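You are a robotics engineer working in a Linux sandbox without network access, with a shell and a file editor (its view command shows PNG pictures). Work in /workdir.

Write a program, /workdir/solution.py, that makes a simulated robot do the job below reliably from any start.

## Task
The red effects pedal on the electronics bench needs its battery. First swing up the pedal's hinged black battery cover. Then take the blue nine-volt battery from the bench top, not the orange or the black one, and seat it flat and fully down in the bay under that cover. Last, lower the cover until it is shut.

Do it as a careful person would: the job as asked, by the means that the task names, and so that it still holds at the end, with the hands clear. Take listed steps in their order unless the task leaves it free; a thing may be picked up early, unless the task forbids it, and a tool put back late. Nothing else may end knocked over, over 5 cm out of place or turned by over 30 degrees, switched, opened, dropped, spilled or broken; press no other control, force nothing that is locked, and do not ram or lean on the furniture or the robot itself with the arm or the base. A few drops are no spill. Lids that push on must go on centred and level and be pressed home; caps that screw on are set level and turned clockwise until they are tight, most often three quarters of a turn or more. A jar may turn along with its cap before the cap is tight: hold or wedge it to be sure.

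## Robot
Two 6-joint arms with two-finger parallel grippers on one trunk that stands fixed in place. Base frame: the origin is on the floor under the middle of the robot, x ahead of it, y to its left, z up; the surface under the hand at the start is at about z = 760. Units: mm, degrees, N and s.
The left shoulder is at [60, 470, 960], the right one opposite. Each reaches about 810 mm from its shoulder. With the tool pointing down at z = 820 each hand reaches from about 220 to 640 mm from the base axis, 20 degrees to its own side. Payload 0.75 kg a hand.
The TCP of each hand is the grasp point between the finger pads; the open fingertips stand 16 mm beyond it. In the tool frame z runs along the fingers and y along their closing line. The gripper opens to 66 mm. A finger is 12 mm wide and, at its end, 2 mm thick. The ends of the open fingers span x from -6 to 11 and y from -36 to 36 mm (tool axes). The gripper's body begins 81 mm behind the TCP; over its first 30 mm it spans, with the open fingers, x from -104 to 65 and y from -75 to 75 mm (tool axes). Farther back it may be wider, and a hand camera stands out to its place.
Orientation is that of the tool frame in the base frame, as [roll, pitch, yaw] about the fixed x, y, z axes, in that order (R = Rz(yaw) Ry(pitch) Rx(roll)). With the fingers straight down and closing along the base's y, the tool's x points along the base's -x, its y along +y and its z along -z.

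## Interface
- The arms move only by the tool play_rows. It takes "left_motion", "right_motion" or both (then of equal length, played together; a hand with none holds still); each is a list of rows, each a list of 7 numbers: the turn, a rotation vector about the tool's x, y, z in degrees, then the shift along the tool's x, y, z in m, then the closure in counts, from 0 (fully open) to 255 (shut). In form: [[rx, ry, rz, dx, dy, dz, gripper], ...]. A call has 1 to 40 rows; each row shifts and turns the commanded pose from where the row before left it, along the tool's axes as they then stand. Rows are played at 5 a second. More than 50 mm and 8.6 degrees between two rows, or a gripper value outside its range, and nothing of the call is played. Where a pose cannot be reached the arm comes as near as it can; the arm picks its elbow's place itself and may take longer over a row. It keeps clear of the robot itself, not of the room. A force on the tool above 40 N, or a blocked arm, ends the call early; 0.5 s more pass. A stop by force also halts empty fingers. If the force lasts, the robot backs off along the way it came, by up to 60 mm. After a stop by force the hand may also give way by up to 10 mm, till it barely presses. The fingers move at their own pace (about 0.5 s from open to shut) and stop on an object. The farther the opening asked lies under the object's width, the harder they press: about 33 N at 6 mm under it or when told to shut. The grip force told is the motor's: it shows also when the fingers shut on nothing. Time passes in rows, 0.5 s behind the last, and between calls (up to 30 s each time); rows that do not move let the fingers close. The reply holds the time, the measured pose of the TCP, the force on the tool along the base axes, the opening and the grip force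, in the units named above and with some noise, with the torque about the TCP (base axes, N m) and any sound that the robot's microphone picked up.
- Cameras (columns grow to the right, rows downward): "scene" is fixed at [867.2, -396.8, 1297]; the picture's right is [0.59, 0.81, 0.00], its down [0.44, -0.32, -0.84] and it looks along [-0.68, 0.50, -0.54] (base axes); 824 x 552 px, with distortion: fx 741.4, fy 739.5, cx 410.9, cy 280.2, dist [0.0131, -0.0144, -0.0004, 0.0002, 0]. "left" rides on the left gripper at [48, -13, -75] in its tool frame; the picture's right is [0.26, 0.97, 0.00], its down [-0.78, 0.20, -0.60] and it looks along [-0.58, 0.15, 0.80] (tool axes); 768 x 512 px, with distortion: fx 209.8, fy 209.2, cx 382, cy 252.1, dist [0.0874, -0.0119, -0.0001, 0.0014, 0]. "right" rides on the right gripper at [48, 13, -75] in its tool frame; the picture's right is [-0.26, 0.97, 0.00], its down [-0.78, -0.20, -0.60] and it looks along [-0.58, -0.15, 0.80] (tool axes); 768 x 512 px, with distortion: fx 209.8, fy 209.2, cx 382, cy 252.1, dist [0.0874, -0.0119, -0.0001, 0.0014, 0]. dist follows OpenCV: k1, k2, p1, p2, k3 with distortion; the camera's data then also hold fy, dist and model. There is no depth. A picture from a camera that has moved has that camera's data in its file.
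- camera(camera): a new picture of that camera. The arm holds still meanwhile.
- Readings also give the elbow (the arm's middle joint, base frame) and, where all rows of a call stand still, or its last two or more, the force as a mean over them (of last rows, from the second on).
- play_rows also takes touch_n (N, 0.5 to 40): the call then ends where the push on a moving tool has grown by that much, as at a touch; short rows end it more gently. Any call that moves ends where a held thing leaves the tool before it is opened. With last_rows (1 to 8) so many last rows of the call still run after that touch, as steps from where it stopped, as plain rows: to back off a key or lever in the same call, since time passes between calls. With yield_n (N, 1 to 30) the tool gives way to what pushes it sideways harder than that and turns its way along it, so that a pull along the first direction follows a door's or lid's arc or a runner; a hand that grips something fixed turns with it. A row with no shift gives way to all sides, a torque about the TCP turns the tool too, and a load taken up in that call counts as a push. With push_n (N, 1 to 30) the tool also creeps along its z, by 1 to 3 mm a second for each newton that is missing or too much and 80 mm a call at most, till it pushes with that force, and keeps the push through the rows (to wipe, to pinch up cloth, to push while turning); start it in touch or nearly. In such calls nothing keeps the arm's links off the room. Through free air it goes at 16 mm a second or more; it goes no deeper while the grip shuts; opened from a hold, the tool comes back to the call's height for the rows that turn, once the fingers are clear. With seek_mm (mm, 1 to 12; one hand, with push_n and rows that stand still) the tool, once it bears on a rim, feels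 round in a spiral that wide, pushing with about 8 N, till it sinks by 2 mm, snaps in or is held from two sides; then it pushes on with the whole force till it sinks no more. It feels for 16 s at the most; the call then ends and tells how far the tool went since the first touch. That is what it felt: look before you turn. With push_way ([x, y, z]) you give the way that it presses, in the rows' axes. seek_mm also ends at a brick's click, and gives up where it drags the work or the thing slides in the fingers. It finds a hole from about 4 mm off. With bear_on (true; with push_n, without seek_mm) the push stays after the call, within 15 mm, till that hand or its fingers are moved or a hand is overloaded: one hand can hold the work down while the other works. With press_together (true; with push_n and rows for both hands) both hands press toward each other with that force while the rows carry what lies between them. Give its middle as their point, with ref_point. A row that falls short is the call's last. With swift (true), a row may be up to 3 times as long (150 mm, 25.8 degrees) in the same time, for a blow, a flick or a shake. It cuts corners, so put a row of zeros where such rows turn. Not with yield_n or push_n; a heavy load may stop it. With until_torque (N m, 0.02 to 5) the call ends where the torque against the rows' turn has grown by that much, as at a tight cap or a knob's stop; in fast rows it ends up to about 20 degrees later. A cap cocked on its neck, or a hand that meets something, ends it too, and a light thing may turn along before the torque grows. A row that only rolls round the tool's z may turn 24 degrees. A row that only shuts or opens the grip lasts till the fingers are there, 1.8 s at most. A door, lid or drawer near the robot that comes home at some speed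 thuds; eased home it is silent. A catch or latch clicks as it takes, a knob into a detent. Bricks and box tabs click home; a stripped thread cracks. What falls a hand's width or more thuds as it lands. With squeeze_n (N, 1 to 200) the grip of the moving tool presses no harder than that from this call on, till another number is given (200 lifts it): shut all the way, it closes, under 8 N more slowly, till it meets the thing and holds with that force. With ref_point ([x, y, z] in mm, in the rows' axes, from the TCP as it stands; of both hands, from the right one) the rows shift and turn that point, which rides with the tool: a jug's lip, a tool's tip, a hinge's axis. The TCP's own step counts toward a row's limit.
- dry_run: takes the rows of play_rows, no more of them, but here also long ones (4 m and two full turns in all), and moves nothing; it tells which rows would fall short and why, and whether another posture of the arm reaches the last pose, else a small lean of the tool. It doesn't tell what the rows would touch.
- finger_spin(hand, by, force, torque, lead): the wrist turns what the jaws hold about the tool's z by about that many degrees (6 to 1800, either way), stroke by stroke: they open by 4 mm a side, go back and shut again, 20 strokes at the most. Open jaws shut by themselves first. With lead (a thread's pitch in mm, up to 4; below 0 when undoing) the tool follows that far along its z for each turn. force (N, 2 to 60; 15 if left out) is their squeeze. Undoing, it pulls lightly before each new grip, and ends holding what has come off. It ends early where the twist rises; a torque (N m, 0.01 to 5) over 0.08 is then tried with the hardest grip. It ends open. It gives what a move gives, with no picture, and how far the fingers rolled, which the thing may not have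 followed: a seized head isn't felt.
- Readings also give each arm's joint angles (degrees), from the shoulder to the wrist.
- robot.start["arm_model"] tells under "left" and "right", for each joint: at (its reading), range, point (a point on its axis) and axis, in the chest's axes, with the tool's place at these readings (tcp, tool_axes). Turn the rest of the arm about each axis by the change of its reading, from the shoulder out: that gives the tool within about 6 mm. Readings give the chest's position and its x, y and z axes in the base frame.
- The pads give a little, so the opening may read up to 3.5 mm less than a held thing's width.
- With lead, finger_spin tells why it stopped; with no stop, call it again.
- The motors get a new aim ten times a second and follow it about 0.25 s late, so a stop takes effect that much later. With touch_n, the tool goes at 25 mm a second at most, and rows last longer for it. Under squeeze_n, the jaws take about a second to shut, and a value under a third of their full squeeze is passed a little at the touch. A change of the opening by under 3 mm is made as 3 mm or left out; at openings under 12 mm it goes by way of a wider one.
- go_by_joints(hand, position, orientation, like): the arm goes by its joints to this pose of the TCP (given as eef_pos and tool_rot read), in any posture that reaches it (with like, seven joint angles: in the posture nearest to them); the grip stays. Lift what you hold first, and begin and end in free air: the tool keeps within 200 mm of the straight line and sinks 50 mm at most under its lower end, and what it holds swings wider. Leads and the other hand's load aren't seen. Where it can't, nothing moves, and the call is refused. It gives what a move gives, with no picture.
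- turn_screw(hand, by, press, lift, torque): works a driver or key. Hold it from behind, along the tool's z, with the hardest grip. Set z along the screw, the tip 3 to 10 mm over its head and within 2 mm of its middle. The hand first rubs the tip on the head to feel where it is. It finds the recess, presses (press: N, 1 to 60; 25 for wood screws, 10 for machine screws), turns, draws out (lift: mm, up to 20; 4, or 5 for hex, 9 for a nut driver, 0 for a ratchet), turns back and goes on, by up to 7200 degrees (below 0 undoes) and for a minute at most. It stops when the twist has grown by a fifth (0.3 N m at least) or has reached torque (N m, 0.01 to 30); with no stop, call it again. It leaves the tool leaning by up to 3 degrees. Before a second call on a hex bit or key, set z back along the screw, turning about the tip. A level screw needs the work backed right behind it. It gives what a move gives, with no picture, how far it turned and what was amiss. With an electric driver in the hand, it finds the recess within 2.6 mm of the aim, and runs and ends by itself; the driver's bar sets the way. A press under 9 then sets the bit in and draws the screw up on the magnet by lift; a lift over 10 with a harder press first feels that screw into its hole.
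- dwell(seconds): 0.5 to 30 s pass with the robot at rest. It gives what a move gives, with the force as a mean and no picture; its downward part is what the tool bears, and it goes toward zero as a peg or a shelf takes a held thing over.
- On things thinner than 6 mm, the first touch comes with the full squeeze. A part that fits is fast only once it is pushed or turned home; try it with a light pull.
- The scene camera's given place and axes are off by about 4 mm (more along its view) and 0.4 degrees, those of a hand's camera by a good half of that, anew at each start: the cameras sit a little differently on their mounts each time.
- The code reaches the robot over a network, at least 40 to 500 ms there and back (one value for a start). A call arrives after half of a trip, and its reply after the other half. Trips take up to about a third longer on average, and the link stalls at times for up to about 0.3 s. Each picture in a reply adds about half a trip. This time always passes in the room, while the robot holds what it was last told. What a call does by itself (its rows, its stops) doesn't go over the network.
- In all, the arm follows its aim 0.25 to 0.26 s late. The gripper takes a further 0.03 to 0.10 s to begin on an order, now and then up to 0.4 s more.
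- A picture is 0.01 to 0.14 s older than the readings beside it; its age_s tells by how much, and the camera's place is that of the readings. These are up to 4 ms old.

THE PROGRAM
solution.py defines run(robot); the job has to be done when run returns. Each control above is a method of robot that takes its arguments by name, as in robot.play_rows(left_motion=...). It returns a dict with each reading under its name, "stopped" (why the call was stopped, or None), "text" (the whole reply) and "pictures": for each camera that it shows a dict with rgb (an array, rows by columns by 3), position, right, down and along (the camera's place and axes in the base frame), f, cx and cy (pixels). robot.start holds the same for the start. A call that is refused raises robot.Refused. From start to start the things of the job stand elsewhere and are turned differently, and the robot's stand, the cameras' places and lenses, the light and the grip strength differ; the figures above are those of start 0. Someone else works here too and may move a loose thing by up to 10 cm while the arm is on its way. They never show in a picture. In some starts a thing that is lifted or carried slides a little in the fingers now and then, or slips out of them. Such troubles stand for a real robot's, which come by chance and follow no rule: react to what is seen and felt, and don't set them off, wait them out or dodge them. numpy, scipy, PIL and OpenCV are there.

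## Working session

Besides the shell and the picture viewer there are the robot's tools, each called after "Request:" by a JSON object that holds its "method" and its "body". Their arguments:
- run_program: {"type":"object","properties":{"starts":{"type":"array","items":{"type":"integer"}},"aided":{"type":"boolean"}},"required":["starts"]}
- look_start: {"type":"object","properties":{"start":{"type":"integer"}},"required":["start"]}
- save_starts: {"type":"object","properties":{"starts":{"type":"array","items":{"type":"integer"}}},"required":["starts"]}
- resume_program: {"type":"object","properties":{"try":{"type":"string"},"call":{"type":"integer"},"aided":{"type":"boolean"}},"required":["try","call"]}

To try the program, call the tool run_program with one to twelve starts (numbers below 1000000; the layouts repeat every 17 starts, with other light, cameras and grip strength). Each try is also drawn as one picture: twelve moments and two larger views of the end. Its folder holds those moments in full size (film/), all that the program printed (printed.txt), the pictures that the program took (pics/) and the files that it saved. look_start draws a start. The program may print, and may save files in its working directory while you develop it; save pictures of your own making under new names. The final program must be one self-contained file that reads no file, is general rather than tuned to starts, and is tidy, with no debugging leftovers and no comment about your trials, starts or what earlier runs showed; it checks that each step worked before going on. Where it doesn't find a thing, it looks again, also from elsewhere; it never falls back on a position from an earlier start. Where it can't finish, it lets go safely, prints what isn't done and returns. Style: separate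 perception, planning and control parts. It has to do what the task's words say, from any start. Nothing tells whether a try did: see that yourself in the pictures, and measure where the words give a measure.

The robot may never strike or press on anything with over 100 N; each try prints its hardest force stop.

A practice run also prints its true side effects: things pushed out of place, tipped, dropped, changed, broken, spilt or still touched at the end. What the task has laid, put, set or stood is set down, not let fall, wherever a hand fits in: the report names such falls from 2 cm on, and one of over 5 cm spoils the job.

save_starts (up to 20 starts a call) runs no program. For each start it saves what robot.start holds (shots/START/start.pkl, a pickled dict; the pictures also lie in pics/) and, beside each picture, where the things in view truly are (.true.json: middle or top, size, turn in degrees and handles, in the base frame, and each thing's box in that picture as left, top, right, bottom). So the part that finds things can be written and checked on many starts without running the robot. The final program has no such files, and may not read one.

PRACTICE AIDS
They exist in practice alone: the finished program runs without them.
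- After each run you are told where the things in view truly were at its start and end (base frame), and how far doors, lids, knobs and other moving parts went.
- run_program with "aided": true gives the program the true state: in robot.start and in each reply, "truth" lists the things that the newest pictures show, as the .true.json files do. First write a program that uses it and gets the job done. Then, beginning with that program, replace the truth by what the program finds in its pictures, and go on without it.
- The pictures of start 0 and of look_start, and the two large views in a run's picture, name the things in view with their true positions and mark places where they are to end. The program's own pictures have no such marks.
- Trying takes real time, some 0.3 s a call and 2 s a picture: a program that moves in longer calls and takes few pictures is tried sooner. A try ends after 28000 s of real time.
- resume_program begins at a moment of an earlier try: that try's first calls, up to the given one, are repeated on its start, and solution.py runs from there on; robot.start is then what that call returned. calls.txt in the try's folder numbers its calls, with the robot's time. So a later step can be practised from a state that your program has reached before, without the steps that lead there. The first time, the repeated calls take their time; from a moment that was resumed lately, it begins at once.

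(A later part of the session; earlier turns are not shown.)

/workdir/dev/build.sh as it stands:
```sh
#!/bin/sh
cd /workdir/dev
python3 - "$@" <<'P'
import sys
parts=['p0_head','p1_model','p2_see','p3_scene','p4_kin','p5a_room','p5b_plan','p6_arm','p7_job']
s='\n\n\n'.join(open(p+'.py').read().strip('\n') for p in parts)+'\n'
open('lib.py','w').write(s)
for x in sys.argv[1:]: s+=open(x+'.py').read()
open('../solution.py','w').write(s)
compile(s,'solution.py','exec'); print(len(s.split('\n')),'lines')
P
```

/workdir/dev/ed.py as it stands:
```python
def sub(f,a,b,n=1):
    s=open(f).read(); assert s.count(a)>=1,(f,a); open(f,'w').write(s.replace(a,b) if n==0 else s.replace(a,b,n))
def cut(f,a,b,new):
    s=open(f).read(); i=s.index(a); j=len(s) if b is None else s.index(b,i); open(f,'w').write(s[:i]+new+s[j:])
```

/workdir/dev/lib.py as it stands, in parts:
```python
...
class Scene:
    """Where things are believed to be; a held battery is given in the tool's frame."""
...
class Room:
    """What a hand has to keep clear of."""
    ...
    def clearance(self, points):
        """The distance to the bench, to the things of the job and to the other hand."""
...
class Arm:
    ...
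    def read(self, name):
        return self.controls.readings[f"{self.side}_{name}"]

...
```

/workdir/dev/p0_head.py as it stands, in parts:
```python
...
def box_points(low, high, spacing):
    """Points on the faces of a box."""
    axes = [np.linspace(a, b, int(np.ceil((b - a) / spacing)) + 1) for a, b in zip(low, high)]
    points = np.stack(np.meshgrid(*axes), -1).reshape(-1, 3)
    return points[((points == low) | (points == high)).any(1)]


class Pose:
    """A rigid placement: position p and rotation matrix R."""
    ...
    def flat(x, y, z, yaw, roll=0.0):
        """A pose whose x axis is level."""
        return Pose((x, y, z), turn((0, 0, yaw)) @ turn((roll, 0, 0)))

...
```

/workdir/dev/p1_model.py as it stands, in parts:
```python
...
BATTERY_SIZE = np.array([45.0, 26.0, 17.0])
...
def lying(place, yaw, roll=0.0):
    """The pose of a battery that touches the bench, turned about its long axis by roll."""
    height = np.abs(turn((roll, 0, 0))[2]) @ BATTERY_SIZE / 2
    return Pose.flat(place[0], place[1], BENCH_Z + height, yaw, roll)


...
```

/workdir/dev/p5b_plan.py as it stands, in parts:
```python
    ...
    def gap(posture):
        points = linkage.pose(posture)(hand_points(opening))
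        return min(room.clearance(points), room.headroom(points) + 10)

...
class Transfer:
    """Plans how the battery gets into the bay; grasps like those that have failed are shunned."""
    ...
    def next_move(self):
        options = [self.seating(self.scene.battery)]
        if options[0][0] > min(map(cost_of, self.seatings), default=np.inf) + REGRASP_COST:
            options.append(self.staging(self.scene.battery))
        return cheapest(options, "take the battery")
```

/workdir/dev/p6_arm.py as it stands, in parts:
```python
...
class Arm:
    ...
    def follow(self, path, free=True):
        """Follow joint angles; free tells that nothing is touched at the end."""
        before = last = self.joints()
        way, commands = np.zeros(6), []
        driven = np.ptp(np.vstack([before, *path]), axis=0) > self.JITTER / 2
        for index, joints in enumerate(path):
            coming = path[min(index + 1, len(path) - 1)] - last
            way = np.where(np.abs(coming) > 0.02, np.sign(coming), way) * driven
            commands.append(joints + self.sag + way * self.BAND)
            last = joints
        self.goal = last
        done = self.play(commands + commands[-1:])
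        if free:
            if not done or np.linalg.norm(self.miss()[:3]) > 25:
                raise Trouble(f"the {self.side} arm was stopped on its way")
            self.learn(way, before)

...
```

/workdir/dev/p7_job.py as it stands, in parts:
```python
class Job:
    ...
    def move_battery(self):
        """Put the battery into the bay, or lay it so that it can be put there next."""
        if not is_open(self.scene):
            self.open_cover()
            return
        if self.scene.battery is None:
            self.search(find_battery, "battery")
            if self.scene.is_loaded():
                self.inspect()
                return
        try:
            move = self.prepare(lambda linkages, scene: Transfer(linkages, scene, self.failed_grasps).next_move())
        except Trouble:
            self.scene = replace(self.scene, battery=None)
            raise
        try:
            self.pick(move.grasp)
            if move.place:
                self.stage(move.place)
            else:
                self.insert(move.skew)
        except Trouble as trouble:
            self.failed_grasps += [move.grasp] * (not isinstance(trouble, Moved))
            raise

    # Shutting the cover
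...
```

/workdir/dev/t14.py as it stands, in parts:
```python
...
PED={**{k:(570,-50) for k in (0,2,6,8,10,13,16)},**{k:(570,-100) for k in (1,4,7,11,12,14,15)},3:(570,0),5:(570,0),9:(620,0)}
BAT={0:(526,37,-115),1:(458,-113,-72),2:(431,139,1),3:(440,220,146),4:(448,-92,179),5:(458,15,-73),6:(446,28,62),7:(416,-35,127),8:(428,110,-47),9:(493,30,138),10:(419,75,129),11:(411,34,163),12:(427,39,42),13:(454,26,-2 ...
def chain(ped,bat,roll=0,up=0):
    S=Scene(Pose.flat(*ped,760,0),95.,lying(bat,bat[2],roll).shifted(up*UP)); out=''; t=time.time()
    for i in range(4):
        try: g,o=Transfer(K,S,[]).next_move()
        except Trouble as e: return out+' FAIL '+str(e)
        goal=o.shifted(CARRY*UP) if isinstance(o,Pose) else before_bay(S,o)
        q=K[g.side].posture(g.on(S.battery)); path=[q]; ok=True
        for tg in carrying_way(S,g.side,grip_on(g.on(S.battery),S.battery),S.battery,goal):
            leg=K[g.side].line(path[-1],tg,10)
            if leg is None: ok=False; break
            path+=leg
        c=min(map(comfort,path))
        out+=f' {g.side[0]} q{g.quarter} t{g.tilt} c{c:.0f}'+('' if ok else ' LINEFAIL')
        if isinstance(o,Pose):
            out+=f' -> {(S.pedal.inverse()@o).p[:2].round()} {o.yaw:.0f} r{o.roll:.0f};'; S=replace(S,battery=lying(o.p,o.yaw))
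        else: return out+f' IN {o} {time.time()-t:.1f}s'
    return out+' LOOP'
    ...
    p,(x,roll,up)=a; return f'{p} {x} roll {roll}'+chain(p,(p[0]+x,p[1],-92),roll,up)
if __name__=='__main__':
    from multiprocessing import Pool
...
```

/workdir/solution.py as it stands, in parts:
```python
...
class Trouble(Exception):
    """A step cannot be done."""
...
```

```bash
cd /workdir/dev; python3 - <<'E'
exec(open('ed.py').read())
cut('t14.py','        try: g,o=','        goal=','''        try: m=Transfer(K,S,[]).next_move(); g=m.grasp; o=m.place or m.skew
        except Trouble as e: return out+' FAIL '+str(e)
''')
cut('t14.py',"if __name__",None,'''def gap(ped,b):
    S=Scene(Pose.flat(*ped,760,0),95.); return Room(S).clearance(lying(b,b[2])(box_points(-BATTERY_SIZE/2,BATTERY_SIZE/2,5)).clip((-1e9,-1e9,780),None))
def moved(i):
    r=np.random.default_rng(i); k=i%17
    while True:
        a=r.uniform(0,2*np.pi); d=r.uniform(30,100); b=(round(BAT[k][0]+d*np.cos(a)),round(BAT[k][1]+d*np.sin(a)),round(BAT[k][2]+r.uniform(-25,25)))
        x,y=b[0]-PED[k][0],b[1]-PED[k][1]
        if gap(PED[k],b)>8 and not (abs(x)<75 and abs(y)<43) and not (x>-105 and 145<y<275) and np.hypot(x-15,y-110)>50: break
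    return f'{k} {PED[k]} rel {x},{y},{b[2]} gap {gap(PED[k],b):.0f}'+chain(PED[k],b)
if __name__=='__main__':
    from multiprocessing import Pool
    with Pool(2) as P:
        for o in P.imap(moved,range(int(sys.argv[1]))): print(o,flush=True)
''')
E
OMP_NUM_THREADS=1 timeout 560 python3 t14.py 272 > t14.out; wc -l t14.out; grep -E "FAIL|LOOP|;.*;| c-| c[0-2] " t14.out
```

```text
272 t14.out
9 (620, 0) rel -103,64,138 gap 13 l q2 t15 c13 -> [-185.   50.] -120 r0; l q1 t15 c34 -> [-185.   50.] -90 r0; l q1 t55 c30 IN -1.5 1.7s
9 (620, 0) rel -71,89,120 gap 20 l q2 t15 c13 -> [-185.   50.] -120 r0; l q1 t15 c34 -> [-185.   50.] -90 r0; l q1 t55 c30 IN -1.5 2.5s
```

```bash
cd /workdir/dev; python3 - <<'E'
exec(open('ed.py').read())
sub('p6_arm.py','''raise Trouble(f"the {self.side} arm was stopped on its way")''','''raise Trouble(self.controls.readings["stopped"] or f"the {self.side} arm is held back")''')
sub('p7_job.py','''            except Trouble as trouble:
                mishap = trouble
''','''            except Trouble as trouble:
                print(f"Setback: {trouble}.")
                mishap = trouble
''')
E
./build.sh; tail -42 ../solution.py
```

```text
1739 lines
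            self.stage(on_bench(before_pedal(self.scene, self.in_hand())))
        if self.scene.held:
            with suppress(Trouble):
                self.lower(on_bench(self.in_hand()))
            self.let_go(0, 14)

    def persist(self, step, is_done, tries):
        """Repeat a step until what is seen shows it done."""
        mishap = None
        for left in range(tries, -1, -1):
            try:
                if mishap:
                    self.free_hand()
                    if not isinstance(mishap, Moved):
                        self.inspect()
                if is_done(self.scene):
                    return
                if left:
                    mishap = None
                    step()
            except Trouble as trouble:
                print(f"Setback: {trouble}.")
                mishap = trouble
        raise mishap or Trouble("it did not work")


def run(robot):
    """Do the steps in their order, tell what is left undone, and move the hands clear."""
    job = Job(robot)
    steps = [("open the cover", job.open_cover, is_open, 4),
             ("seat the battery", job.move_battery, is_seated, 12),
             ("shut the cover", job.shut_cover, is_shut, 3)]
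    try:
        job.survey()
        while steps:
            job.persist(*steps[0][1:])
            steps.pop(0)
    except Trouble as trouble:
        print(f"Not done: {', '.join(step[0] for step in steps)} ({trouble}).")
    for arm in job.arms.values():
        with suppress(Trouble):
            job.rest(arm)
```

Request:
{"method": "run_program", "body": {"starts": [31013,31014,31015,31016,31017,31018,31019,31020,31021,31022,31023,31024], "aided": false}}

```text
start 31013: the program ran to its end; ended at 205 s after 91 calls; force stops 0; side effects: none; picture: runs/031_start31013/film.png
truly, at the start (base frame, mm): overdrive battery cover middle [521.0, 0.0, 802.0], turned to -0.0 degrees (shut 0.0, open 100.0); nine-volt battery middle [458.0, 15.0, 768.0], turned -73.0 degrees; overdrive battery bay top [527.0, 0.0, 778.0], turned -90.0 degrees; battery tester load button middle [514.0, 210.0, 792.0], slid to -0.0 (shut 0.0, open 3.0); pick punch lever middle [555.0, -270.0, 903.0], turned to -0.0 degrees (shut 0.0, open 50.0); battery tester middle [550.0, 210.0, 779.0], turned -90.0 degrees; overdrive footswitch middle [584.0, 0.0, 810.0], slid to -0.0 (shut 0.0, open 3.0); nine-volt battery middle [585.0, 110.0, 768.0], turned -82.0 degrees; overdrive drive knob middle [616.0, 22.0, 813.0], turned to 67.5 degrees (shut 0.0, open 270.0); overdrive pedal middle [570.0, 0.0, 782.0], turned -90.0 degrees; overdrive level knob middle [616.0, -22.0, 813.0], turned to 135.0 degrees (shut 0.0, open 270.0); second red patch lead plug middle [510.0, 343.0, 766.0], turned -179.0 degrees; second blue patch lead plug middle [580.0, 333.0, 766.0], turned -179.0 degrees; vacuum tube middle [706.0, 140.0, 821.0], turned -90.0 degrees; celluloid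 strip middle [570.0, -135.0, 762.0], turned -84.0 degrees; vacuum tube middle [706.0, 90.0, 821.0], turned -90.0 degrees
truly, at the end (base frame, mm): overdrive battery cover middle [521.0, -5.0, 802.0], turned to -0.0 degrees (shut 0.0, open 100.0); overdrive battery bay top [527.0, -5.0, 778.0], turned -88.0 degrees; pick punch lever middle [555.0, -270.0, 903.0], turned to -0.0 degrees (shut 0.0, open 50.0); battery tester load button middle [514.0, 210.0, 792.0], slid to -0.0 (shut 0.0, open 3.0); metronome pendulum middle [544.0, -452.0, 884.0], turned to 0.0 degrees (shut -30.0, open 30.0); metronome tempo weight middle [541.0, -451.0, 873.0], slid to -0.0 (shut 0.0, open 80.0); second red patch lead plug middle [510.0, 343.0, 766.0], turned -179.0 degrees; battery tester middle [550.0, 210.0, 779.0], turned -90.0 degrees; metronome catch middle [529.0, -411.0, 780.0], turned to -0.0 degrees (shut 0.0, open 48.0); second blue patch lead plug middle [580.0, 333.0, 766.0], turned -179.0 degrees; metronome middle [584.0, -459.0, 865.0], turned -100.0 degrees; celluloid strip middle [570.0, -135.0, 762.0], turned -84.0 degrees; celluloid strip middle [570.0, -135.0, 761.0], turned -90.0 degrees; nine-volt battery middle [585.0, 110.0, 768.0], turned -82.0 degrees; red patch lead middle [530.0, 510.0, 764.0]; overdrive footswitch middle [584.0, -3.0, 810.0], slid to -0.0 (shut 0.0, open 3.0)
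truly, parts that move: overdrive battery cover turns from 0 (shut) to 100 (open) degrees: -0 at the start, -0 to 94.2 on the way, -0 at the end; battery tester load button slides from 0 (shut) to 3 (open) mm: -0 at the start, -0 to -0 on the way, -0 at the end; pick punch lever turns from 0 (shut) to 50 (open) degrees: -0 at the start, -0 to -0 on the way, -0 at the end; overdrive footswitch slides from 0 (shut) to 3 (open) mm: -0 at the start, -0 to -0 on the way, -0 at the end; overdrive drive knob turns from 0 (shut) to 270 (open) degrees: 67.5 at the start, 67.5 to 67.5 on the way, 67.5 at the end; overdrive level knob turns from 0 (shut) to 270 (open) degrees: 135 at the start, 135 to 135 on the way, 135 at the end; metronome pendulum turns from -30 (shut) to 30 (open) degrees: 0 at the start, 0 to 0 on the way, 0 at the end; metronome catch turns from 0 (shut) to 48 (open) degrees: -0 at the start, -0 to -0 on the way, -0 at the end

start 31014: the program ran to its end; ended at 237 s after 110 calls; force stops 0; side effects: none; picture: runs/031_start31014/film.png
truly, at the start (base frame, mm): overdrive battery cover middle [521.0, -50.0, 802.0], turned to -0.0 degrees (shut 0.0, open 100.0); nine-volt battery middle [446.0, 28.0, 768.0], turned 62.0 degrees; overdrive battery bay top [527.0, -50.0, 778.0], turned -90.0 degrees; battery tester load button middle [514.0, 160.0, 792.0], slid to -0.0 (shut 0.0, open 3.0); battery tester middle [550.0, 160.0, 779.0], turned -90.0 degrees; second red patch lead plug middle [510.0, 293.0, 766.0], turned -179.0 degrees; nine-volt battery middle [585.0, 60.0, 768.0], turned -82.0 degrees; second blue patch lead plug middle [580.0, 283.0, 766.0], turned -179.0 degrees; overdrive footswitch middle [584.0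, -50.0, 810.0], slid to -0.0 (shut 0.0, open 3.0); overdrive drive knob middle [616.0, -28.0, 813.0], turned to 67.5 degrees (shut 0.0, open 270.0); overdrive pedal middle [570.0, -50.0, 782.0], turned -90.0 degrees; vacuum tube middle [706.0, 140.0, 821.0], turned -90.0 degrees; vacuum tube middle [706.0, 90.0, 821.0], turned -90.0 degrees; overdrive level knob middle [616.0, -72.0, 813.0], turned to 135.0 degrees (shut 0.0, open 270.0); vacuum tube middle [706.0, 40.0, 821.0], turned -90.0 degrees; red patch lead middle [530.0, 460.0, 764.0]
truly, at the end (base frame, mm): overdrive battery cover middle [522.0, -56.0, 802.0], turned to -0.0 degrees (shut 0.0, open 100.0); nine-volt battery middle [528.0, -55.0, 786.0], turned -87.0 degrees; overdrive battery bay top [528.0, -56.0, 778.0], turned -87.0 degrees; pick punch lever middle [555.0, -320.0, 903.0], turned to -0.0 degrees (shut 0.0, open 50.0); second red patch lead plug middle [510.0, 293.0, 766.0], turned -179.0 degrees; battery tester load button middle [514.0, 160.0, 792.0], slid to -0.0 (shut 0.0, open 3.0); metronome pendulum middle [544.0, -502.0, 884.0], turned to 0.0 degrees (shut -30.0, open 30.0); metronome tempo weight middle [541.0, -501.0, 873.0], slid to -0.0 (shut 0.0, open 80.0); battery tester middle [550.0, 160.0, 779.0], turned -90.0 degrees; celluloid strip middle [570.0, -185.0, 762.0], turned -84.0 degrees; celluloid strip middle [570.0, -185.0, 761.0], turned -90.0 degrees; metronome catch middle [529.0, -461.0, 780.0], turned to -0.0 degrees (shut 0.0, open 48.0); second blue patch lead plug middle [580.0, 283.0, 766.0], turned -179.0 degrees; overdrive footswitch middle [585.0, -53.0, 810.0], slid to -0.0 (shut 0.0, open 3.0); metronome middle [583.0, -509.0, 865.0], turned -100.0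 degrees; overdrive level knob middle [618.0, -73.0, 813.0], turned to 135.0 degrees (shut 0.0, open 270.0)
truly, parts that move: overdrive battery cover turns from 0 (shut) to 100 (open) degrees: -0 at the start, -0 to 95 on the way, -0 at the end; battery tester load button slides from 0 (shut) to 3 (open) mm: -0 at the start, -0 to -0 on the way, -0 at the end; overdrive footswitch slides from 0 (shut) to 3 (open) mm: -0 at the start, -0 to -0 on the way, -0 at the end; overdrive drive knob turns from 0 (shut) to 270 (open) degrees: 67.5 at the start, 67.5 to 67.5 on the way, 67.5 at the end; overdrive level knob turns from 0 (shut) to 270 (open) degrees: 135 at the start, 135 to 135 on the way, 135 at the end; pick punch lever turns from 0 (shut) to 50 (open) degrees: -0 at the start, -0 to -0 on the way, -0 at the end; metronome pendulum turns from -30 (shut) to 30 (open) degrees: 0 at the start, 0 to 0 on the way, 0 at the end; metronome tempo weight slides from 0 (shut) to 80 (open) mm: -0 at the start, -0 to -0 on the way, -0 at the end

start 31015: the program ran to its end; ended at 334 s after 126 calls; force stops 0; side effects: none; picture: runs/031_start31015/film.png
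truly, at the start (base frame, mm): overdrive battery cover middle [521.0, -100.0, 802.0], turned to -0.0 degrees (shut 0.0, open 100.0); nine-volt battery middle [416.0, -35.0, 768.0], turned 127.0 degrees; overdrive battery bay top [527.0, -100.0, 778.0], turned -90.0 degrees; battery tester load button middle [514.0, 110.0, 792.0], slid to -0.0 (shut 0.0, open 3.0); pick punch lever middle [555.0, -370.0, 903.0], turned to -0.0 degrees (shut 0.0, open 50.0); overdrive footswitch middle [584.0, -100.0, 810.0], slid to -0.0 (shut 0.0, open 3.0); battery tester middle [550.0, 110.0, 779.0], turned -90.0 degrees; overdrive pedal middle [570.0, -100.0, 782.0], turned -90.0 degrees; overdrive level knob middle [616.0, -122.0, 813.0], turned to 135.0 degrees (shut 0.0, open 270.0); celluloid strip middle [570.0, -235.0, 762.0], turned -84.0 degrees; celluloid strip middle [570.0, -235.0, 761.0], turned -90.0 degrees; overdrive drive knob middle [616.0, -78.0, 813.0], turned to 67.5 degrees (shut 0.0, open 270.0); second red patch lead plug middle [510.0, 243.0, 766.0], turned -179.0 degrees; nine-volt battery middle [585.0, 10.0, 768.0], turned -82.0 degrees; second blue patch lead plug middle [580.0, 233.0, 766.0], turned -179.0 degrees
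truly, at the end (base frame, mm): overdrive battery cover middle [526.0, -99.0, 802.0], turned to -0.0 degrees (shut 0.0, open 100.0); nine-volt battery middle [532.0, -99.0, 786.0], turned -89.0 degrees; overdrive battery bay top [532.0, -99.0, 778.0], turned -91.0 degrees; pick punch lever middle [555.0, -370.0, 903.0], turned to -0.0 degrees (shut 0.0, open 50.0); second red patch lead plug middle [510.0, 243.0, 766.0], turned -179.0 degrees; battery tester load button middle [514.0, 110.0, 792.0], slid to -0.0 (shut 0.0, open 3.0); celluloid strip middle [570.0, -235.0, 762.0], turned -84.0 degrees; celluloid strip middle [570.0, -235.0, 761.0], turned -90.0 degrees; red patch lead middle [530.0, 410.0, 764.0]; second blue patch lead plug middle [580.0, 233.0, 766.0], turned -179.0 degrees; battery tester middle [550.0, 110.0, 779.0], turned -90.0 degrees; metronome pendulum middle [544.0, -552.0, 884.0], turned to 0.0 degrees (shut -30.0, open 30.0); overdrive footswitch middle [589.0, -100.0, 810.0], slid to -0.0 (shut 0.0, open 3.0); metronome catch middle [529.0, -511.0, 780.0], turned to -0.0 degrees (shut 0.0, open 48.0); overdrive level knob middle [620.0, -122.0, 813.0], turned to 135.0 degrees (shut 0.0, open 270.0); overdrive pedal middle [575.0, -100.0, 782.0], turned -91.0 degrees
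truly, parts that move: overdrive battery cover turns from 0 (shut) to 100 (open) degrees: -0 at the start, -0 to 95.8 on the way, -0 at the end; battery tester load button slides from 0 (shut) to 3 (open) mm: -0 at the start, -0 to -0 on the way, -0 at the end; pick punch lever turns from 0 (shut) to 50 (open) degrees: -0 at the start, -0 to -0 on the way, -0 at the end; overdrive footswitch slides from 0 (shut) to 3 (open) mm: -0 at the start, -0 to -0 on the way, -0 at the end; overdrive level knob turns from 0 (shut) to 270 (open) degrees: 135 at the start, 135 to 135 on the way, 135 at the end; overdrive drive knob turns from 0 (shut) to 270 (open) degrees: 67.5 at the start, 67.5 to 67.5 on the way, 67.5 at the end; metronome catch turns from 0 (shut) to 48 (open) degrees: -0 at the start, -0 to -0 on the way, -0 at the end; metronome pendulum turns from -30 (shut) to 30 (open) degrees: 0 at the start, 0 to 0 on the way, 0 at the end
Setback: the left arm cannot reach far enough.

start 31016: the program ran to its end; ended at 277 s after 110 calls; force stops 0; side effects: none; picture: runs/031_start31016/film.png
truly, at the start (base frame, mm): overdrive battery cover middle [521.0, -50.0, 802.0], turned to -0.0 degrees (shut 0.0, open 100.0); nine-volt battery middle [428.0, 110.0, 768.0], turned -47.0 degrees; overdrive battery bay top [527.0, -50.0, 778.0], turned -90.0 degrees; battery tester load button middle [514.0, 160.0, 792.0], slid to -0.0 (shut 0.0, open 3.0); pick punch lever middle [555.0, -320.0, 903.0], turned to -0.0 degrees (shut 0.0, open 50.0); battery tester middle [550.0, 160.0, 779.0], turned -90.0 degrees; second red patch lead plug middle [510.0, 293.0, 766.0], turned -179.0 degrees; overdrive footswitch middle [584.0, -50.0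, 810.0], slid to -0.0 (shut 0.0, open 3.0); nine-volt battery middle [585.0, 60.0, 768.0], turned -82.0 degrees; celluloid strip middle [570.0, -185.0, 762.0], turned -84.0 degrees; celluloid strip middle [570.0, -185.0, 761.0], turned -90.0 degrees; overdrive level knob middle [616.0, -72.0, 813.0], turned to 135.0 degrees (shut 0.0, open 270.0); overdrive pedal middle [570.0, -50.0, 782.0], turned -90.0 degrees; second blue patch lead plug middle [580.0, 283.0, 766.0], turned -179.0 degrees; overdrive drive knob middle [616.0, -28.0, 813.0], turned to 67.5 degrees (shut 0.0, open 270.0); vacuum tube middle [706.0, 140.0, 821.0], turned -90.0 degrees
truly, at the end (base frame, mm): overdrive battery cover middle [522.0, -54.0, 802.0], turned to -0.0 degrees (shut 0.0, open 100.0); nine-volt battery middle [527.0, -53.0, 786.0], turned -87.0 degrees; overdrive battery bay top [527.0, -53.0, 778.0], turned -88.0 degrees; pick punch lever middle [555.0, -320.0, 903.0], turned to -0.0 degrees (shut 0.0, open 50.0); battery tester load button middle [514.0, 160.0, 792.0], slid to -0.0 (shut 0.0, open 3.0); metronome pendulum middle [544.0, -502.0, 884.0], turned to 0.0 degrees (shut -30.0, open 30.0); battery tester middle [550.0, 160.0, 779.0], turned -90.0 degrees; second blue patch lead plug middle [580.0, 283.0, 766.0], turned -179.0 degrees; celluloid strip middle [570.0, -185.0, 762.0], turned -84.0 degrees; celluloid strip middle [570.0, -185.0, 761.0], turned -90.0 degrees; red patch lead middle [530.0, 460.0, 764.0]; overdrive footswitch middle [584.0, -52.0, 810.0], slid to -0.0 (shut 0.0, open 3.0); metronome middle [584.0, -509.0, 865.0], turned -100.0 degrees; overdrive level knob middle [617.0, -73.0, 813.0], turned to 135.0 degrees (shut 0.0, open 270.0);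 overdrive pedal middle [570.0, -52.0, 782.0], turned -88.0 degrees; nine-volt battery middle [585.0, 60.0, 768.0], turned -82.0 degrees
truly, parts that move: overdrive battery cover turns from 0 (shut) to 100 (open) degrees: -0 at the start, -0 to 94.6 on the way, -0 at the end; battery tester load button slides from 0 (shut) to 3 (open) mm: -0 at the start, -0 to -0 on the way, -0 at the end; pick punch lever turns from 0 (shut) to 50 (open) degrees: -0 at the start, -0 to -0 on the way, -0 at the end; overdrive footswitch slides from 0 (shut) to 3 (open) mm: -0 at the start, -0 to -0 on the way, -0 at the end; overdrive level knob turns from 0 (shut) to 270 (open) degrees: 135 at the start, 135 to 135 on the way, 135 at the end; overdrive drive knob turns from 0 (shut) to 270 (open) degrees: 67.5 at the start, 67.5 to 67.5 on the way, 67.5 at the end; metronome pendulum turns from -30 (shut) to 30 (open) degrees: 0 at the start, 0 to 0 on the way, 0 at the end; metronome tempo weight slides from 0 (shut) to 80 (open) mm: -0 at the start, -0 to -0 on the way, -0 at the end
Setback: the battery has moved.

start 31017: the program ran to its end; ended at 236 s after 105 calls; force stops 0; side effects: none; picture: runs/031_start31017/film.png
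truly, at the start (base frame, mm): overdrive battery cover middle [571.0, 0.0, 802.0], turned to -0.0 degrees (shut 0.0, open 100.0); nine-volt battery middle [493.0, 30.0, 768.0], turned 138.0 degrees; overdrive battery bay top [577.0, 0.0, 778.0], turned -90.0 degrees; battery tester load button middle [564.0, 210.0, 792.0], slid to -0.0 (shut 0.0, open 3.0); battery tester middle [600.0, 210.0, 779.0], turned -90.0 degrees; pick punch lever middle [605.0, -270.0, 903.0], turned to -0.0 degrees (shut 0.0, open 50.0); second red patch lead plug middle [560.0, 343.0, 766.0], turned -179.0 degrees; nine-volt battery middle [635.0, 110.0, 768.0], turned -82.0 degrees; overdrive footswitch middle [634.0, 0.0, 810.0], slid to -0.0 (shut 0.0, open 3.0); celluloid strip middle [620.0, -135.0, 762.0], turned -84.0 degrees; celluloid strip middle [620.0, -135.0, 761.0], turned -90.0 degrees; second blue patch lead plug middle [630.0, 333.0, 766.0], turned -179.0 degrees; overdrive pedal middle [620.0, 0.0, 782.0], turned -90.0 degrees; overdrive level knob middle [666.0, -22.0, 813.0], turned to 135.0 degrees (shut 0.0, open 270.0); overdrive drive knob middle [666.0, 22.0, 813.0], turned to 67.5 degrees (shut 0.0, open 270.0); vacuum tube middle [756.0, 190.0, 821.0], turned -90.0 degrees
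truly, at the end (base frame, mm): overdrive battery cover middle [573.0, -1.0, 802.0], turned to -0.0 degrees (shut 0.0, open 100.0); nine-volt battery middle [577.0, -1.0, 786.0], turned -92.0 degrees; overdrive battery bay top [579.0, -1.0, 778.0], turned -90.0 degrees; pick punch lever middle [605.0, -270.0, 903.0], turned to -0.0 degrees (shut 0.0, open 50.0); battery tester load button middle [564.0, 210.0, 792.0], slid to -0.0 (shut 0.0, open 3.0); second red patch lead plug middle [560.0, 343.0, 766.0], turned -179.0 degrees; metronome pendulum middle [594.0, -452.0, 884.0], turned to 0.0 degrees (shut -30.0, open 30.0); metronome tempo weight middle [591.0, -451.0, 873.0], slid to -0.0 (shut 0.0, open 80.0); battery tester middle [600.0, 210.0, 779.0], turned -90.0 degrees; metronome catch middle [579.0, -411.0, 780.0], turned to -0.0 degrees (shut 0.0, open 48.0); second blue patch lead plug middle [630.0, 333.0, 766.0], turned -179.0 degrees; celluloid strip middle [620.0, -135.0, 762.0], turned -84.0 degrees; celluloid strip middle [620.0, -135.0, 761.0], turned -90.0 degrees; metronome middle [634.0, -459.0, 865.0], turned -100.0 degrees; nine-volt battery middle [635.0, 110.0, 768.0], turned -82.0 degrees
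truly, parts that move: overdrive battery cover turns from 0 (shut) to 100 (open) degrees: -0 at the start, -0 to 95.1 on the way, -0 at the end; battery tester load button slides from 0 (shut) to 3 (open) mm: -0 at the start, -0 to -0 on the way, -0 at the end; pick punch lever turns from 0 (shut) to 50 (open) degrees: -0 at the start, -0 to -0 on the way, -0 at the end; overdrive footswitch slides from 0 (shut) to 3 (open) mm: -0 at the start, -0 to -0 on the way, -0 at the end; overdrive level knob turns from 0 (shut) to 270 (open) degrees: 135 at the start, 135 to 135 on the way, 135 at the end; overdrive drive knob turns from 0 (shut) to 270 (open) degrees: 67.5 at the start, 67.5 to 67.5 on the way, 67.5 at the end; metronome pendulum turns from -30 (shut) to 30 (open) degrees: 0 at the start, 0 to 0 on the way, 0 at the end; metronome tempo weight slides from 0 (shut) to 80 (open) mm: -0 at the start, -0 to -0 on the way, -0 at the end

start 31018: the program ran to its end; ended at 307 s after 113 calls; force stops 1, the hardest at 40 N; side effects: none; picture: runs/031_start31018/film.png
truly, at the start (base frame, mm): overdrive battery cover middle [521.0, -50.0, 802.0], turned to -0.0 degrees (shut 0.0, open 100.0); nine-volt battery middle [419.0, 75.0, 768.0], turned 129.0 degrees; overdrive battery bay top [527.0, -50.0, 778.0], turned -90.0 degrees; pick punch lever middle [555.0, -320.0, 903.0], turned to -0.0 degrees (shut 0.0, open 50.0); battery tester load button middle [514.0, 160.0, 792.0], slid to -0.0 (shut 0.0, open 3.0); overdrive footswitch middle [584.0, -50.0, 810.0], slid to -0.0 (shut 0.0, open 3.0); celluloid strip middle [570.0, -185.0, 762.0], turned -84.0 degrees; celluloid strip middle [570.0, -185.0, 761.0], turned -90.0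 degrees; overdrive level knob middle [616.0, -72.0, 813.0], turned to 135.0 degrees (shut 0.0, open 270.0); battery tester middle [550.0, 160.0, 779.0], turned -90.0 degrees; overdrive pedal middle [570.0, -50.0, 782.0], turned -90.0 degrees; overdrive drive knob middle [616.0, -28.0, 813.0], turned to 67.5 degrees (shut 0.0, open 270.0); second red patch lead plug middle [510.0, 293.0, 766.0], turned -179.0 degrees; metronome pendulum middle [544.0, -502.0, 884.0], turned to 0.0 degrees (shut -30.0, open 30.0); nine-volt battery middle [585.0, 60.0, 768.0], turned -82.0 degrees; metronome tempo weight middle [541.0, -501.0, 873.0], slid to -0.0 (shut 0.0, open 80.0)
truly, at the end (base frame, mm): overdrive battery cover middle [521.0, -52.0, 802.0], turned to -0.0 degrees (shut 0.0, open 100.0); nine-volt battery middle [527.0, -51.0, 786.0], turned -88.0 degrees; overdrive battery bay top [527.0, -52.0, 778.0], turned -89.0 degrees; pick punch lever middle [555.0, -320.0, 903.0], turned to -0.0 degrees (shut 0.0, open 50.0); battery tester load button middle [514.0, 160.0, 792.0], slid to -0.0 (shut 0.0, open 3.0); metronome pendulum middle [544.0, -502.0, 884.0], turned to 0.0 degrees (shut -30.0, open 30.0); battery tester middle [550.0, 160.0, 779.0], turned -90.0 degrees; metronome catch middle [529.0, -461.0, 780.0], turned to -0.0 degrees (shut 0.0, open 48.0); celluloid strip middle [570.0, -185.0, 762.0], turned -84.0 degrees; celluloid strip middle [570.0, -185.0, 761.0], turned -90.0 degrees; second blue patch lead plug middle [580.0, 283.0, 766.0], turned -179.0 degrees; red patch lead middle [530.0, 460.0, 764.0]; overdrive footswitch middle [584.0, -51.0, 810.0], slid to -0.0 (shut 0.0, open 3.0); metronome middle [583.0, -509.0, 865.0], turned -100.0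 degrees; overdrive level knob middle [617.0, -72.0, 813.0], turned to 135.0 degrees (shut 0.0, open 270.0); overdrive pedal middle [570.0, -51.0, 782.0], turned -89.0 degrees
truly, parts that move: overdrive battery cover turns from 0 (shut) to 100 (open) degrees: -0 at the start, -0 to 94.7 on the way, -0 at the end; pick punch lever turns from 0 (shut) to 50 (open) degrees: -0 at the start, -0 to -0 on the way, -0 at the end; battery tester load button slides from 0 (shut) to 3 (open) mm: -0 at the start, -0 to -0 on the way, -0 at the end; overdrive footswitch slides from 0 (shut) to 3 (open) mm: -0 at the start, -0 to -0 on the way, -0 at the end; overdrive level knob turns from 0 (shut) to 270 (open) degrees: 135 at the start, 135 to 135 on the way, 135 at the end; overdrive drive knob turns from 0 (shut) to 270 (open) degrees: 67.5 at the start, 67.5 to 67.5 on the way, 67.5 at the end; metronome pendulum turns from -30 (shut) to 30 (open) degrees: 0 at the start, 0 to 0 on the way, 0 at the end; metronome tempo weight slides from 0 (shut) to 80 (open) mm: -0 at the start, -0 to -0 on the way, -0 at the end

start 31019: the program ran to its end; ended at 340 s after 118 calls; force stops 0; side effects: none; picture: runs/031_start31019/film.png
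truly, at the start (base frame, mm): overdrive battery cover middle [521.0, -100.0, 802.0], turned to -0.0 degrees (shut 0.0, open 100.0); nine-volt battery middle [411.0, 34.0, 768.0], turned 163.0 degrees; overdrive battery bay top [527.0, -100.0, 778.0], turned -90.0 degrees; battery tester load button middle [514.0, 110.0, 792.0], slid to -0.0 (shut 0.0, open 3.0); battery tester middle [550.0, 110.0, 779.0], turned -90.0 degrees; pick punch lever middle [555.0, -370.0, 903.0], turned to -0.0 degrees (shut 0.0, open 50.0); second red patch lead plug middle [510.0, 243.0, 766.0], turned -179.0 degrees; nine-volt battery middle [585.0, 10.0, 768.0], turned -82.0 degrees; second blue patch lead plug middle [580.0, 233.0, 766.0], turned -179.0 degrees; overdrive footswitch middle [584.0, -100.0, 810.0], slid to -0.0 (shut 0.0, open 3.0); overdrive drive knob middle [616.0, -78.0, 813.0], turned to 67.5 degrees (shut 0.0, open 270.0); overdrive pedal middle [570.0, -100.0, 782.0], turned -90.0 degrees; vacuum tube middle [706.0, 90.0, 821.0], turned -90.0 degrees; celluloid strip middle [570.0, -235.0, 762.0], turned -84.0 degrees; overdrive level knob middle [616.0, -122.0, 813.0], turned to 135.0 degrees (shut 0.0, open 270.0); celluloid strip middle [570.0, -235.0, 761.0], turned -90.0 degrees
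truly, at the end (base frame, mm): overdrive battery cover middle [539.0, -99.0, 802.0], turned to -0.0 degrees (shut 0.0, open 100.0); nine-volt battery middle [546.0, -98.0, 786.0], turned -90.0 degrees; overdrive battery bay top [545.0, -99.0, 778.0], turned -91.0 degrees; pick punch lever middle [555.0, -370.0, 903.0], turned to -0.0 degrees (shut 0.0, open 50.0); second red patch lead plug middle [510.0, 243.0, 766.0], turned -179.0 degrees; battery tester load button middle [514.0, 110.0, 792.0], slid to -0.0 (shut 0.0, open 3.0); celluloid strip middle [570.0, -235.0, 762.0], turned -84.0 degrees; celluloid strip middle [570.0, -235.0, 761.0], turned -90.0 degrees; red patch lead middle [530.0, 410.0, 764.0]; second blue patch lead plug middle [580.0, 233.0, 766.0], turned -179.0 degrees; battery tester middle [550.0, 110.0, 779.0], turned -90.0 degrees; overdrive footswitch middle [602.0, -100.0, 810.0], slid to -0.0 (shut 0.0, open 3.0); metronome pendulum middle [544.0, -552.0, 884.0], turned to 0.0 degrees (shut -30.0, open 30.0); overdrive level knob middle [634.0, -122.0, 813.0], turned to 135.0 degrees (shut 0.0, open 270.0); overdrive pedal middle [588.0, -99.0, 782.0], turned -91.0 degrees; blue patch lead middle [600.0, 400.0, 764.0]
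truly, parts that move: overdrive battery cover turns from 0 (shut) to 100 (open) degrees: -0 at the start, -0 to 95.3 on the way, -0 at the end; battery tester load button slides from 0 (shut) to 3 (open) mm: -0 at the start, -0 to -0 on the way, -0 at the end; pick punch lever turns from 0 (shut) to 50 (open) degrees: -0 at the start, -0 to -0 on the way, -0 at the end; overdrive footswitch slides from 0 (shut) to 3 (open) mm: -0 at the start, -0 to -0 on the way, -0 at the end; overdrive drive knob turns from 0 (shut) to 270 (open) degrees: 67.5 at the start, 67.5 to 67.5 on the way, 67.5 at the end; overdrive level knob turns from 0 (shut) to 270 (open) degrees: 135 at the start, 135 to 135 on the way, 135 at the end; metronome pendulum turns from -30 (shut) to 30 (open) degrees: 0 at the start, 0 to 0 on the way, 0 at the end; metronome tempo weight slides from 0 (shut) to 80 (open) mm: -0 at the start, -0 to -0 on the way, -0 at the end

start 31020: the program ran to its end; ended at 287 s after 125 calls; force stops 0; side effects: none; picture: runs/031_start31020/film.png
truly, at the start (base frame, mm): overdrive battery cover middle [521.0, -100.0, 802.0], turned to -0.0 degrees (shut 0.0, open 100.0); nine-volt battery middle [427.0, 39.0, 768.0], turned 42.0 degrees; overdrive battery bay top [527.0, -100.0, 778.0], turned -90.0 degrees; battery tester load button middle [514.0, 110.0, 792.0], slid to -0.0 (shut 0.0, open 3.0); battery tester middle [550.0, 110.0, 779.0], turned -90.0 degrees; second red patch lead plug middle [510.0, 243.0, 766.0], turned -179.0 degrees; nine-volt battery middle [585.0, 10.0, 768.0], turned -82.0 degrees; pick punch lever middle [555.0, -370.0, 903.0], turned to -0.0 degrees (shut 0.0, open 50.0); overdrive footswitch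 middle [584.0, -100.0, 810.0], slid to -0.0 (shut 0.0, open 3.0); second blue patch lead plug middle [580.0, 233.0, 766.0], turned -179.0 degrees; overdrive drive knob middle [616.0, -78.0, 813.0], turned to 67.5 degrees (shut 0.0, open 270.0); overdrive pedal middle [570.0, -100.0, 782.0], turned -90.0 degrees; overdrive level knob middle [616.0, -122.0, 813.0], turned to 135.0 degrees (shut 0.0, open 270.0); celluloid strip middle [570.0, -235.0, 762.0], turned -84.0 degrees; celluloid strip middle [570.0, -235.0, 761.0], turned -90.0 degrees; vacuum tube middle [706.0, 90.0, 821.0], turned -90.0 degrees
truly, at the end (base frame, mm): overdrive battery cover middle [537.0, -105.0, 802.0], turned to -0.0 degrees (shut 0.0, open 100.0); nine-volt battery middle [543.0, -104.0, 786.0], turned -86.0 degrees; overdrive battery bay top [543.0, -104.0, 778.0], turned -87.0 degrees; pick punch lever middle [555.0, -370.0, 903.0], turned to -0.0 degrees (shut 0.0, open 50.0); second red patch lead plug middle [510.0, 243.0, 766.0], turned -179.0 degrees; battery tester load button middle [514.0, 110.0, 792.0], slid to -0.0 (shut 0.0, open 3.0); red patch lead middle [530.0, 410.0, 764.0]; celluloid strip middle [570.0, -235.0, 762.0], turned -84.0 degrees; celluloid strip middle [570.0, -235.0, 761.0], turned -90.0 degrees; second blue patch lead plug middle [580.0, 233.0, 766.0], turned -179.0 degrees; battery tester middle [550.0, 110.0, 779.0], turned -90.0 degrees; metronome pendulum middle [544.0, -552.0, 884.0], turned to 0.0 degrees (shut -30.0, open 30.0); metronome tempo weight middle [541.0, -551.0, 873.0], slid to -0.0 (shut 0.0, open 80.0); overdrive footswitch middle [600.0, -101.0, 810.0], slid to -0.0 (shut 0.0, open 3.0); metronome catch middle [529.0, -511.0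, 780.0], turned to -0.0 degrees (shut 0.0, open 48.0); blue patch lead middle [600.0, 400.0, 764.0]
truly, parts that move: overdrive battery cover turns from 0 (shut) to 100 (open) degrees: -0 at the start, -0 to 96 on the way, -0 at the end; battery tester load button slides from 0 (shut) to 3 (open) mm: -0 at the start, -0 to -0 on the way, -0 at the end; pick punch lever turns from 0 (shut) to 50 (open) degrees: -0 at the start, -0 to -0 on the way, -0 at the end; overdrive footswitch slides from 0 (shut) to 3 (open) mm: -0 at the start, -0 to -0 on the way, -0 at the end; overdrive drive knob turns from 0 (shut) to 270 (open) degrees: 67.5 at the start, 67.5 to 67.5 on the way, 67.5 at the end; overdrive level knob turns from 0 (shut) to 270 (open) degrees: 135 at the start, 135 to 135 on the way, 135 at the end; metronome catch turns from 0 (shut) to 48 (open) degrees: -0 at the start, -0 to -0 on the way, -0 at the end; metronome pendulum turns from -30 (shut) to 30 (open) degrees: 0 at the start, 0 to 0 on the way, 0 at the end

start 31021: the program ran to its end; ended at 216 s after 86 calls; force stops 0; side effects: none; picture: runs/031_start31021/film.png
truly, at the start (base frame, mm): overdrive battery cover middle [521.0, -50.0, 802.0], turned to -0.0 degrees (shut 0.0, open 100.0); nine-volt battery middle [454.0, 26.0, 768.0], turned -29.0 degrees; overdrive battery bay top [527.0, -50.0, 778.0], turned -90.0 degrees; battery tester load button middle [514.0, 160.0, 792.0], slid to -0.0 (shut 0.0, open 3.0); pick punch lever middle [555.0, -320.0, 903.0], turned to -0.0 degrees (shut 0.0, open 50.0); battery tester middle [550.0, 160.0, 779.0], turned -90.0 degrees; overdrive footswitch middle [584.0, -50.0, 810.0], slid to -0.0 (shut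 0.0, open 3.0); nine-volt battery middle [585.0, 60.0, 768.0], turned -82.0 degrees; second red patch lead plug middle [510.0, 293.0, 766.0], turned -179.0 degrees; celluloid strip middle [570.0, -185.0, 762.0], turned -84.0 degrees; overdrive drive knob middle [616.0, -28.0, 813.0], turned to 67.5 degrees (shut 0.0, open 270.0); celluloid strip middle [570.0, -185.0, 761.0], turned -90.0 degrees; overdrive level knob middle [616.0, -72.0, 813.0], turned to 135.0 degrees (shut 0.0, open 270.0); overdrive pedal middle [570.0, -50.0, 782.0], turned -90.0 degrees; second blue patch lead plug middle [580.0, 283.0, 766.0], turned -179.0 degrees; vacuum tube middle [706.0, 90.0, 821.0], turned -90.0 degrees
truly, at the end (base frame, mm): overdrive battery cover middle [520.0, -47.0, 802.0], turned to -0.0 degrees (shut 0.0, open 100.0); nine-volt battery middle [525.0, -47.0, 786.0], turned -91.0 degrees; overdrive battery bay top [526.0, -47.0, 778.0], turned -92.0 degrees; pick punch lever middle [555.0, -320.0, 903.0], turned to -0.0 degrees (shut 0.0, open 50.0); second red patch lead plug middle [510.0, 293.0, 766.0], turned -179.0 degrees; battery tester load button middle [514.0, 160.0, 792.0], slid to -0.0 (shut 0.0, open 3.0); metronome pendulum middle [544.0, -502.0, 884.0], turned to 0.0 degrees (shut -30.0, open 30.0); metronome catch middle [529.0, -461.0, 780.0], turned to -0.0 degrees (shut 0.0, open 48.0); battery tester middle [550.0, 160.0, 779.0], turned -90.0 degrees; celluloid strip middle [570.0, -185.0, 762.0], turned -84.0 degrees; celluloid strip middle [570.0, -185.0, 761.0], turned -90.0 degrees; second blue patch lead plug middle [580.0, 283.0, 766.0], turned -179.0 degrees; red patch lead middle [530.0, 460.0, 764.0]; metronome middle [583.0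, -509.0, 865.0], turned -100.0 degrees; overdrive footswitch middle [583.0, -49.0, 810.0], slid to -0.0 (shut 0.0, open 3.0); overdrive level knob middle [615.0, -72.0, 813.0], turned to 135.0 degrees (shut 0.0, open 270.0)
truly, parts that move: overdrive battery cover turns from 0 (shut) to 100 (open) degrees: -0 at the start, -0 to 93.9 on the way, -0 at the end; battery tester load button slides from 0 (shut) to 3 (open) mm: -0 at the start, -0 to -0 on the way, -0 at the end; pick punch lever turns from 0 (shut) to 50 (open) degrees: -0 at the start, -0 to -0 on the way, -0 at the end; overdrive footswitch slides from 0 (shut) to 3 (open) mm: -0 at the start, -0 to -0 on the way, -0 at the end; overdrive drive knob turns from 0 (shut) to 270 (open) degrees: 67.5 at the start, 67.5 to 67.5 on the way, 67.5 at the end; overdrive level knob turns from 0 (shut) to 270 (open) degrees: 135 at the start, 135 to 135 on the way, 135 at the end; metronome pendulum turns from -30 (shut) to 30 (open) degrees: 0 at the start, 0 to 0 on the way, 0 at the end; metronome tempo weight slides from 0 (shut) to 80 (open) mm: -0 at the start, -0 to -0 on the way, -0 at the end

start 31022: the program ran to its end; ended at 289 s after 103 calls; force stops 0; side effects: none; picture: runs/031_start31022/film.png
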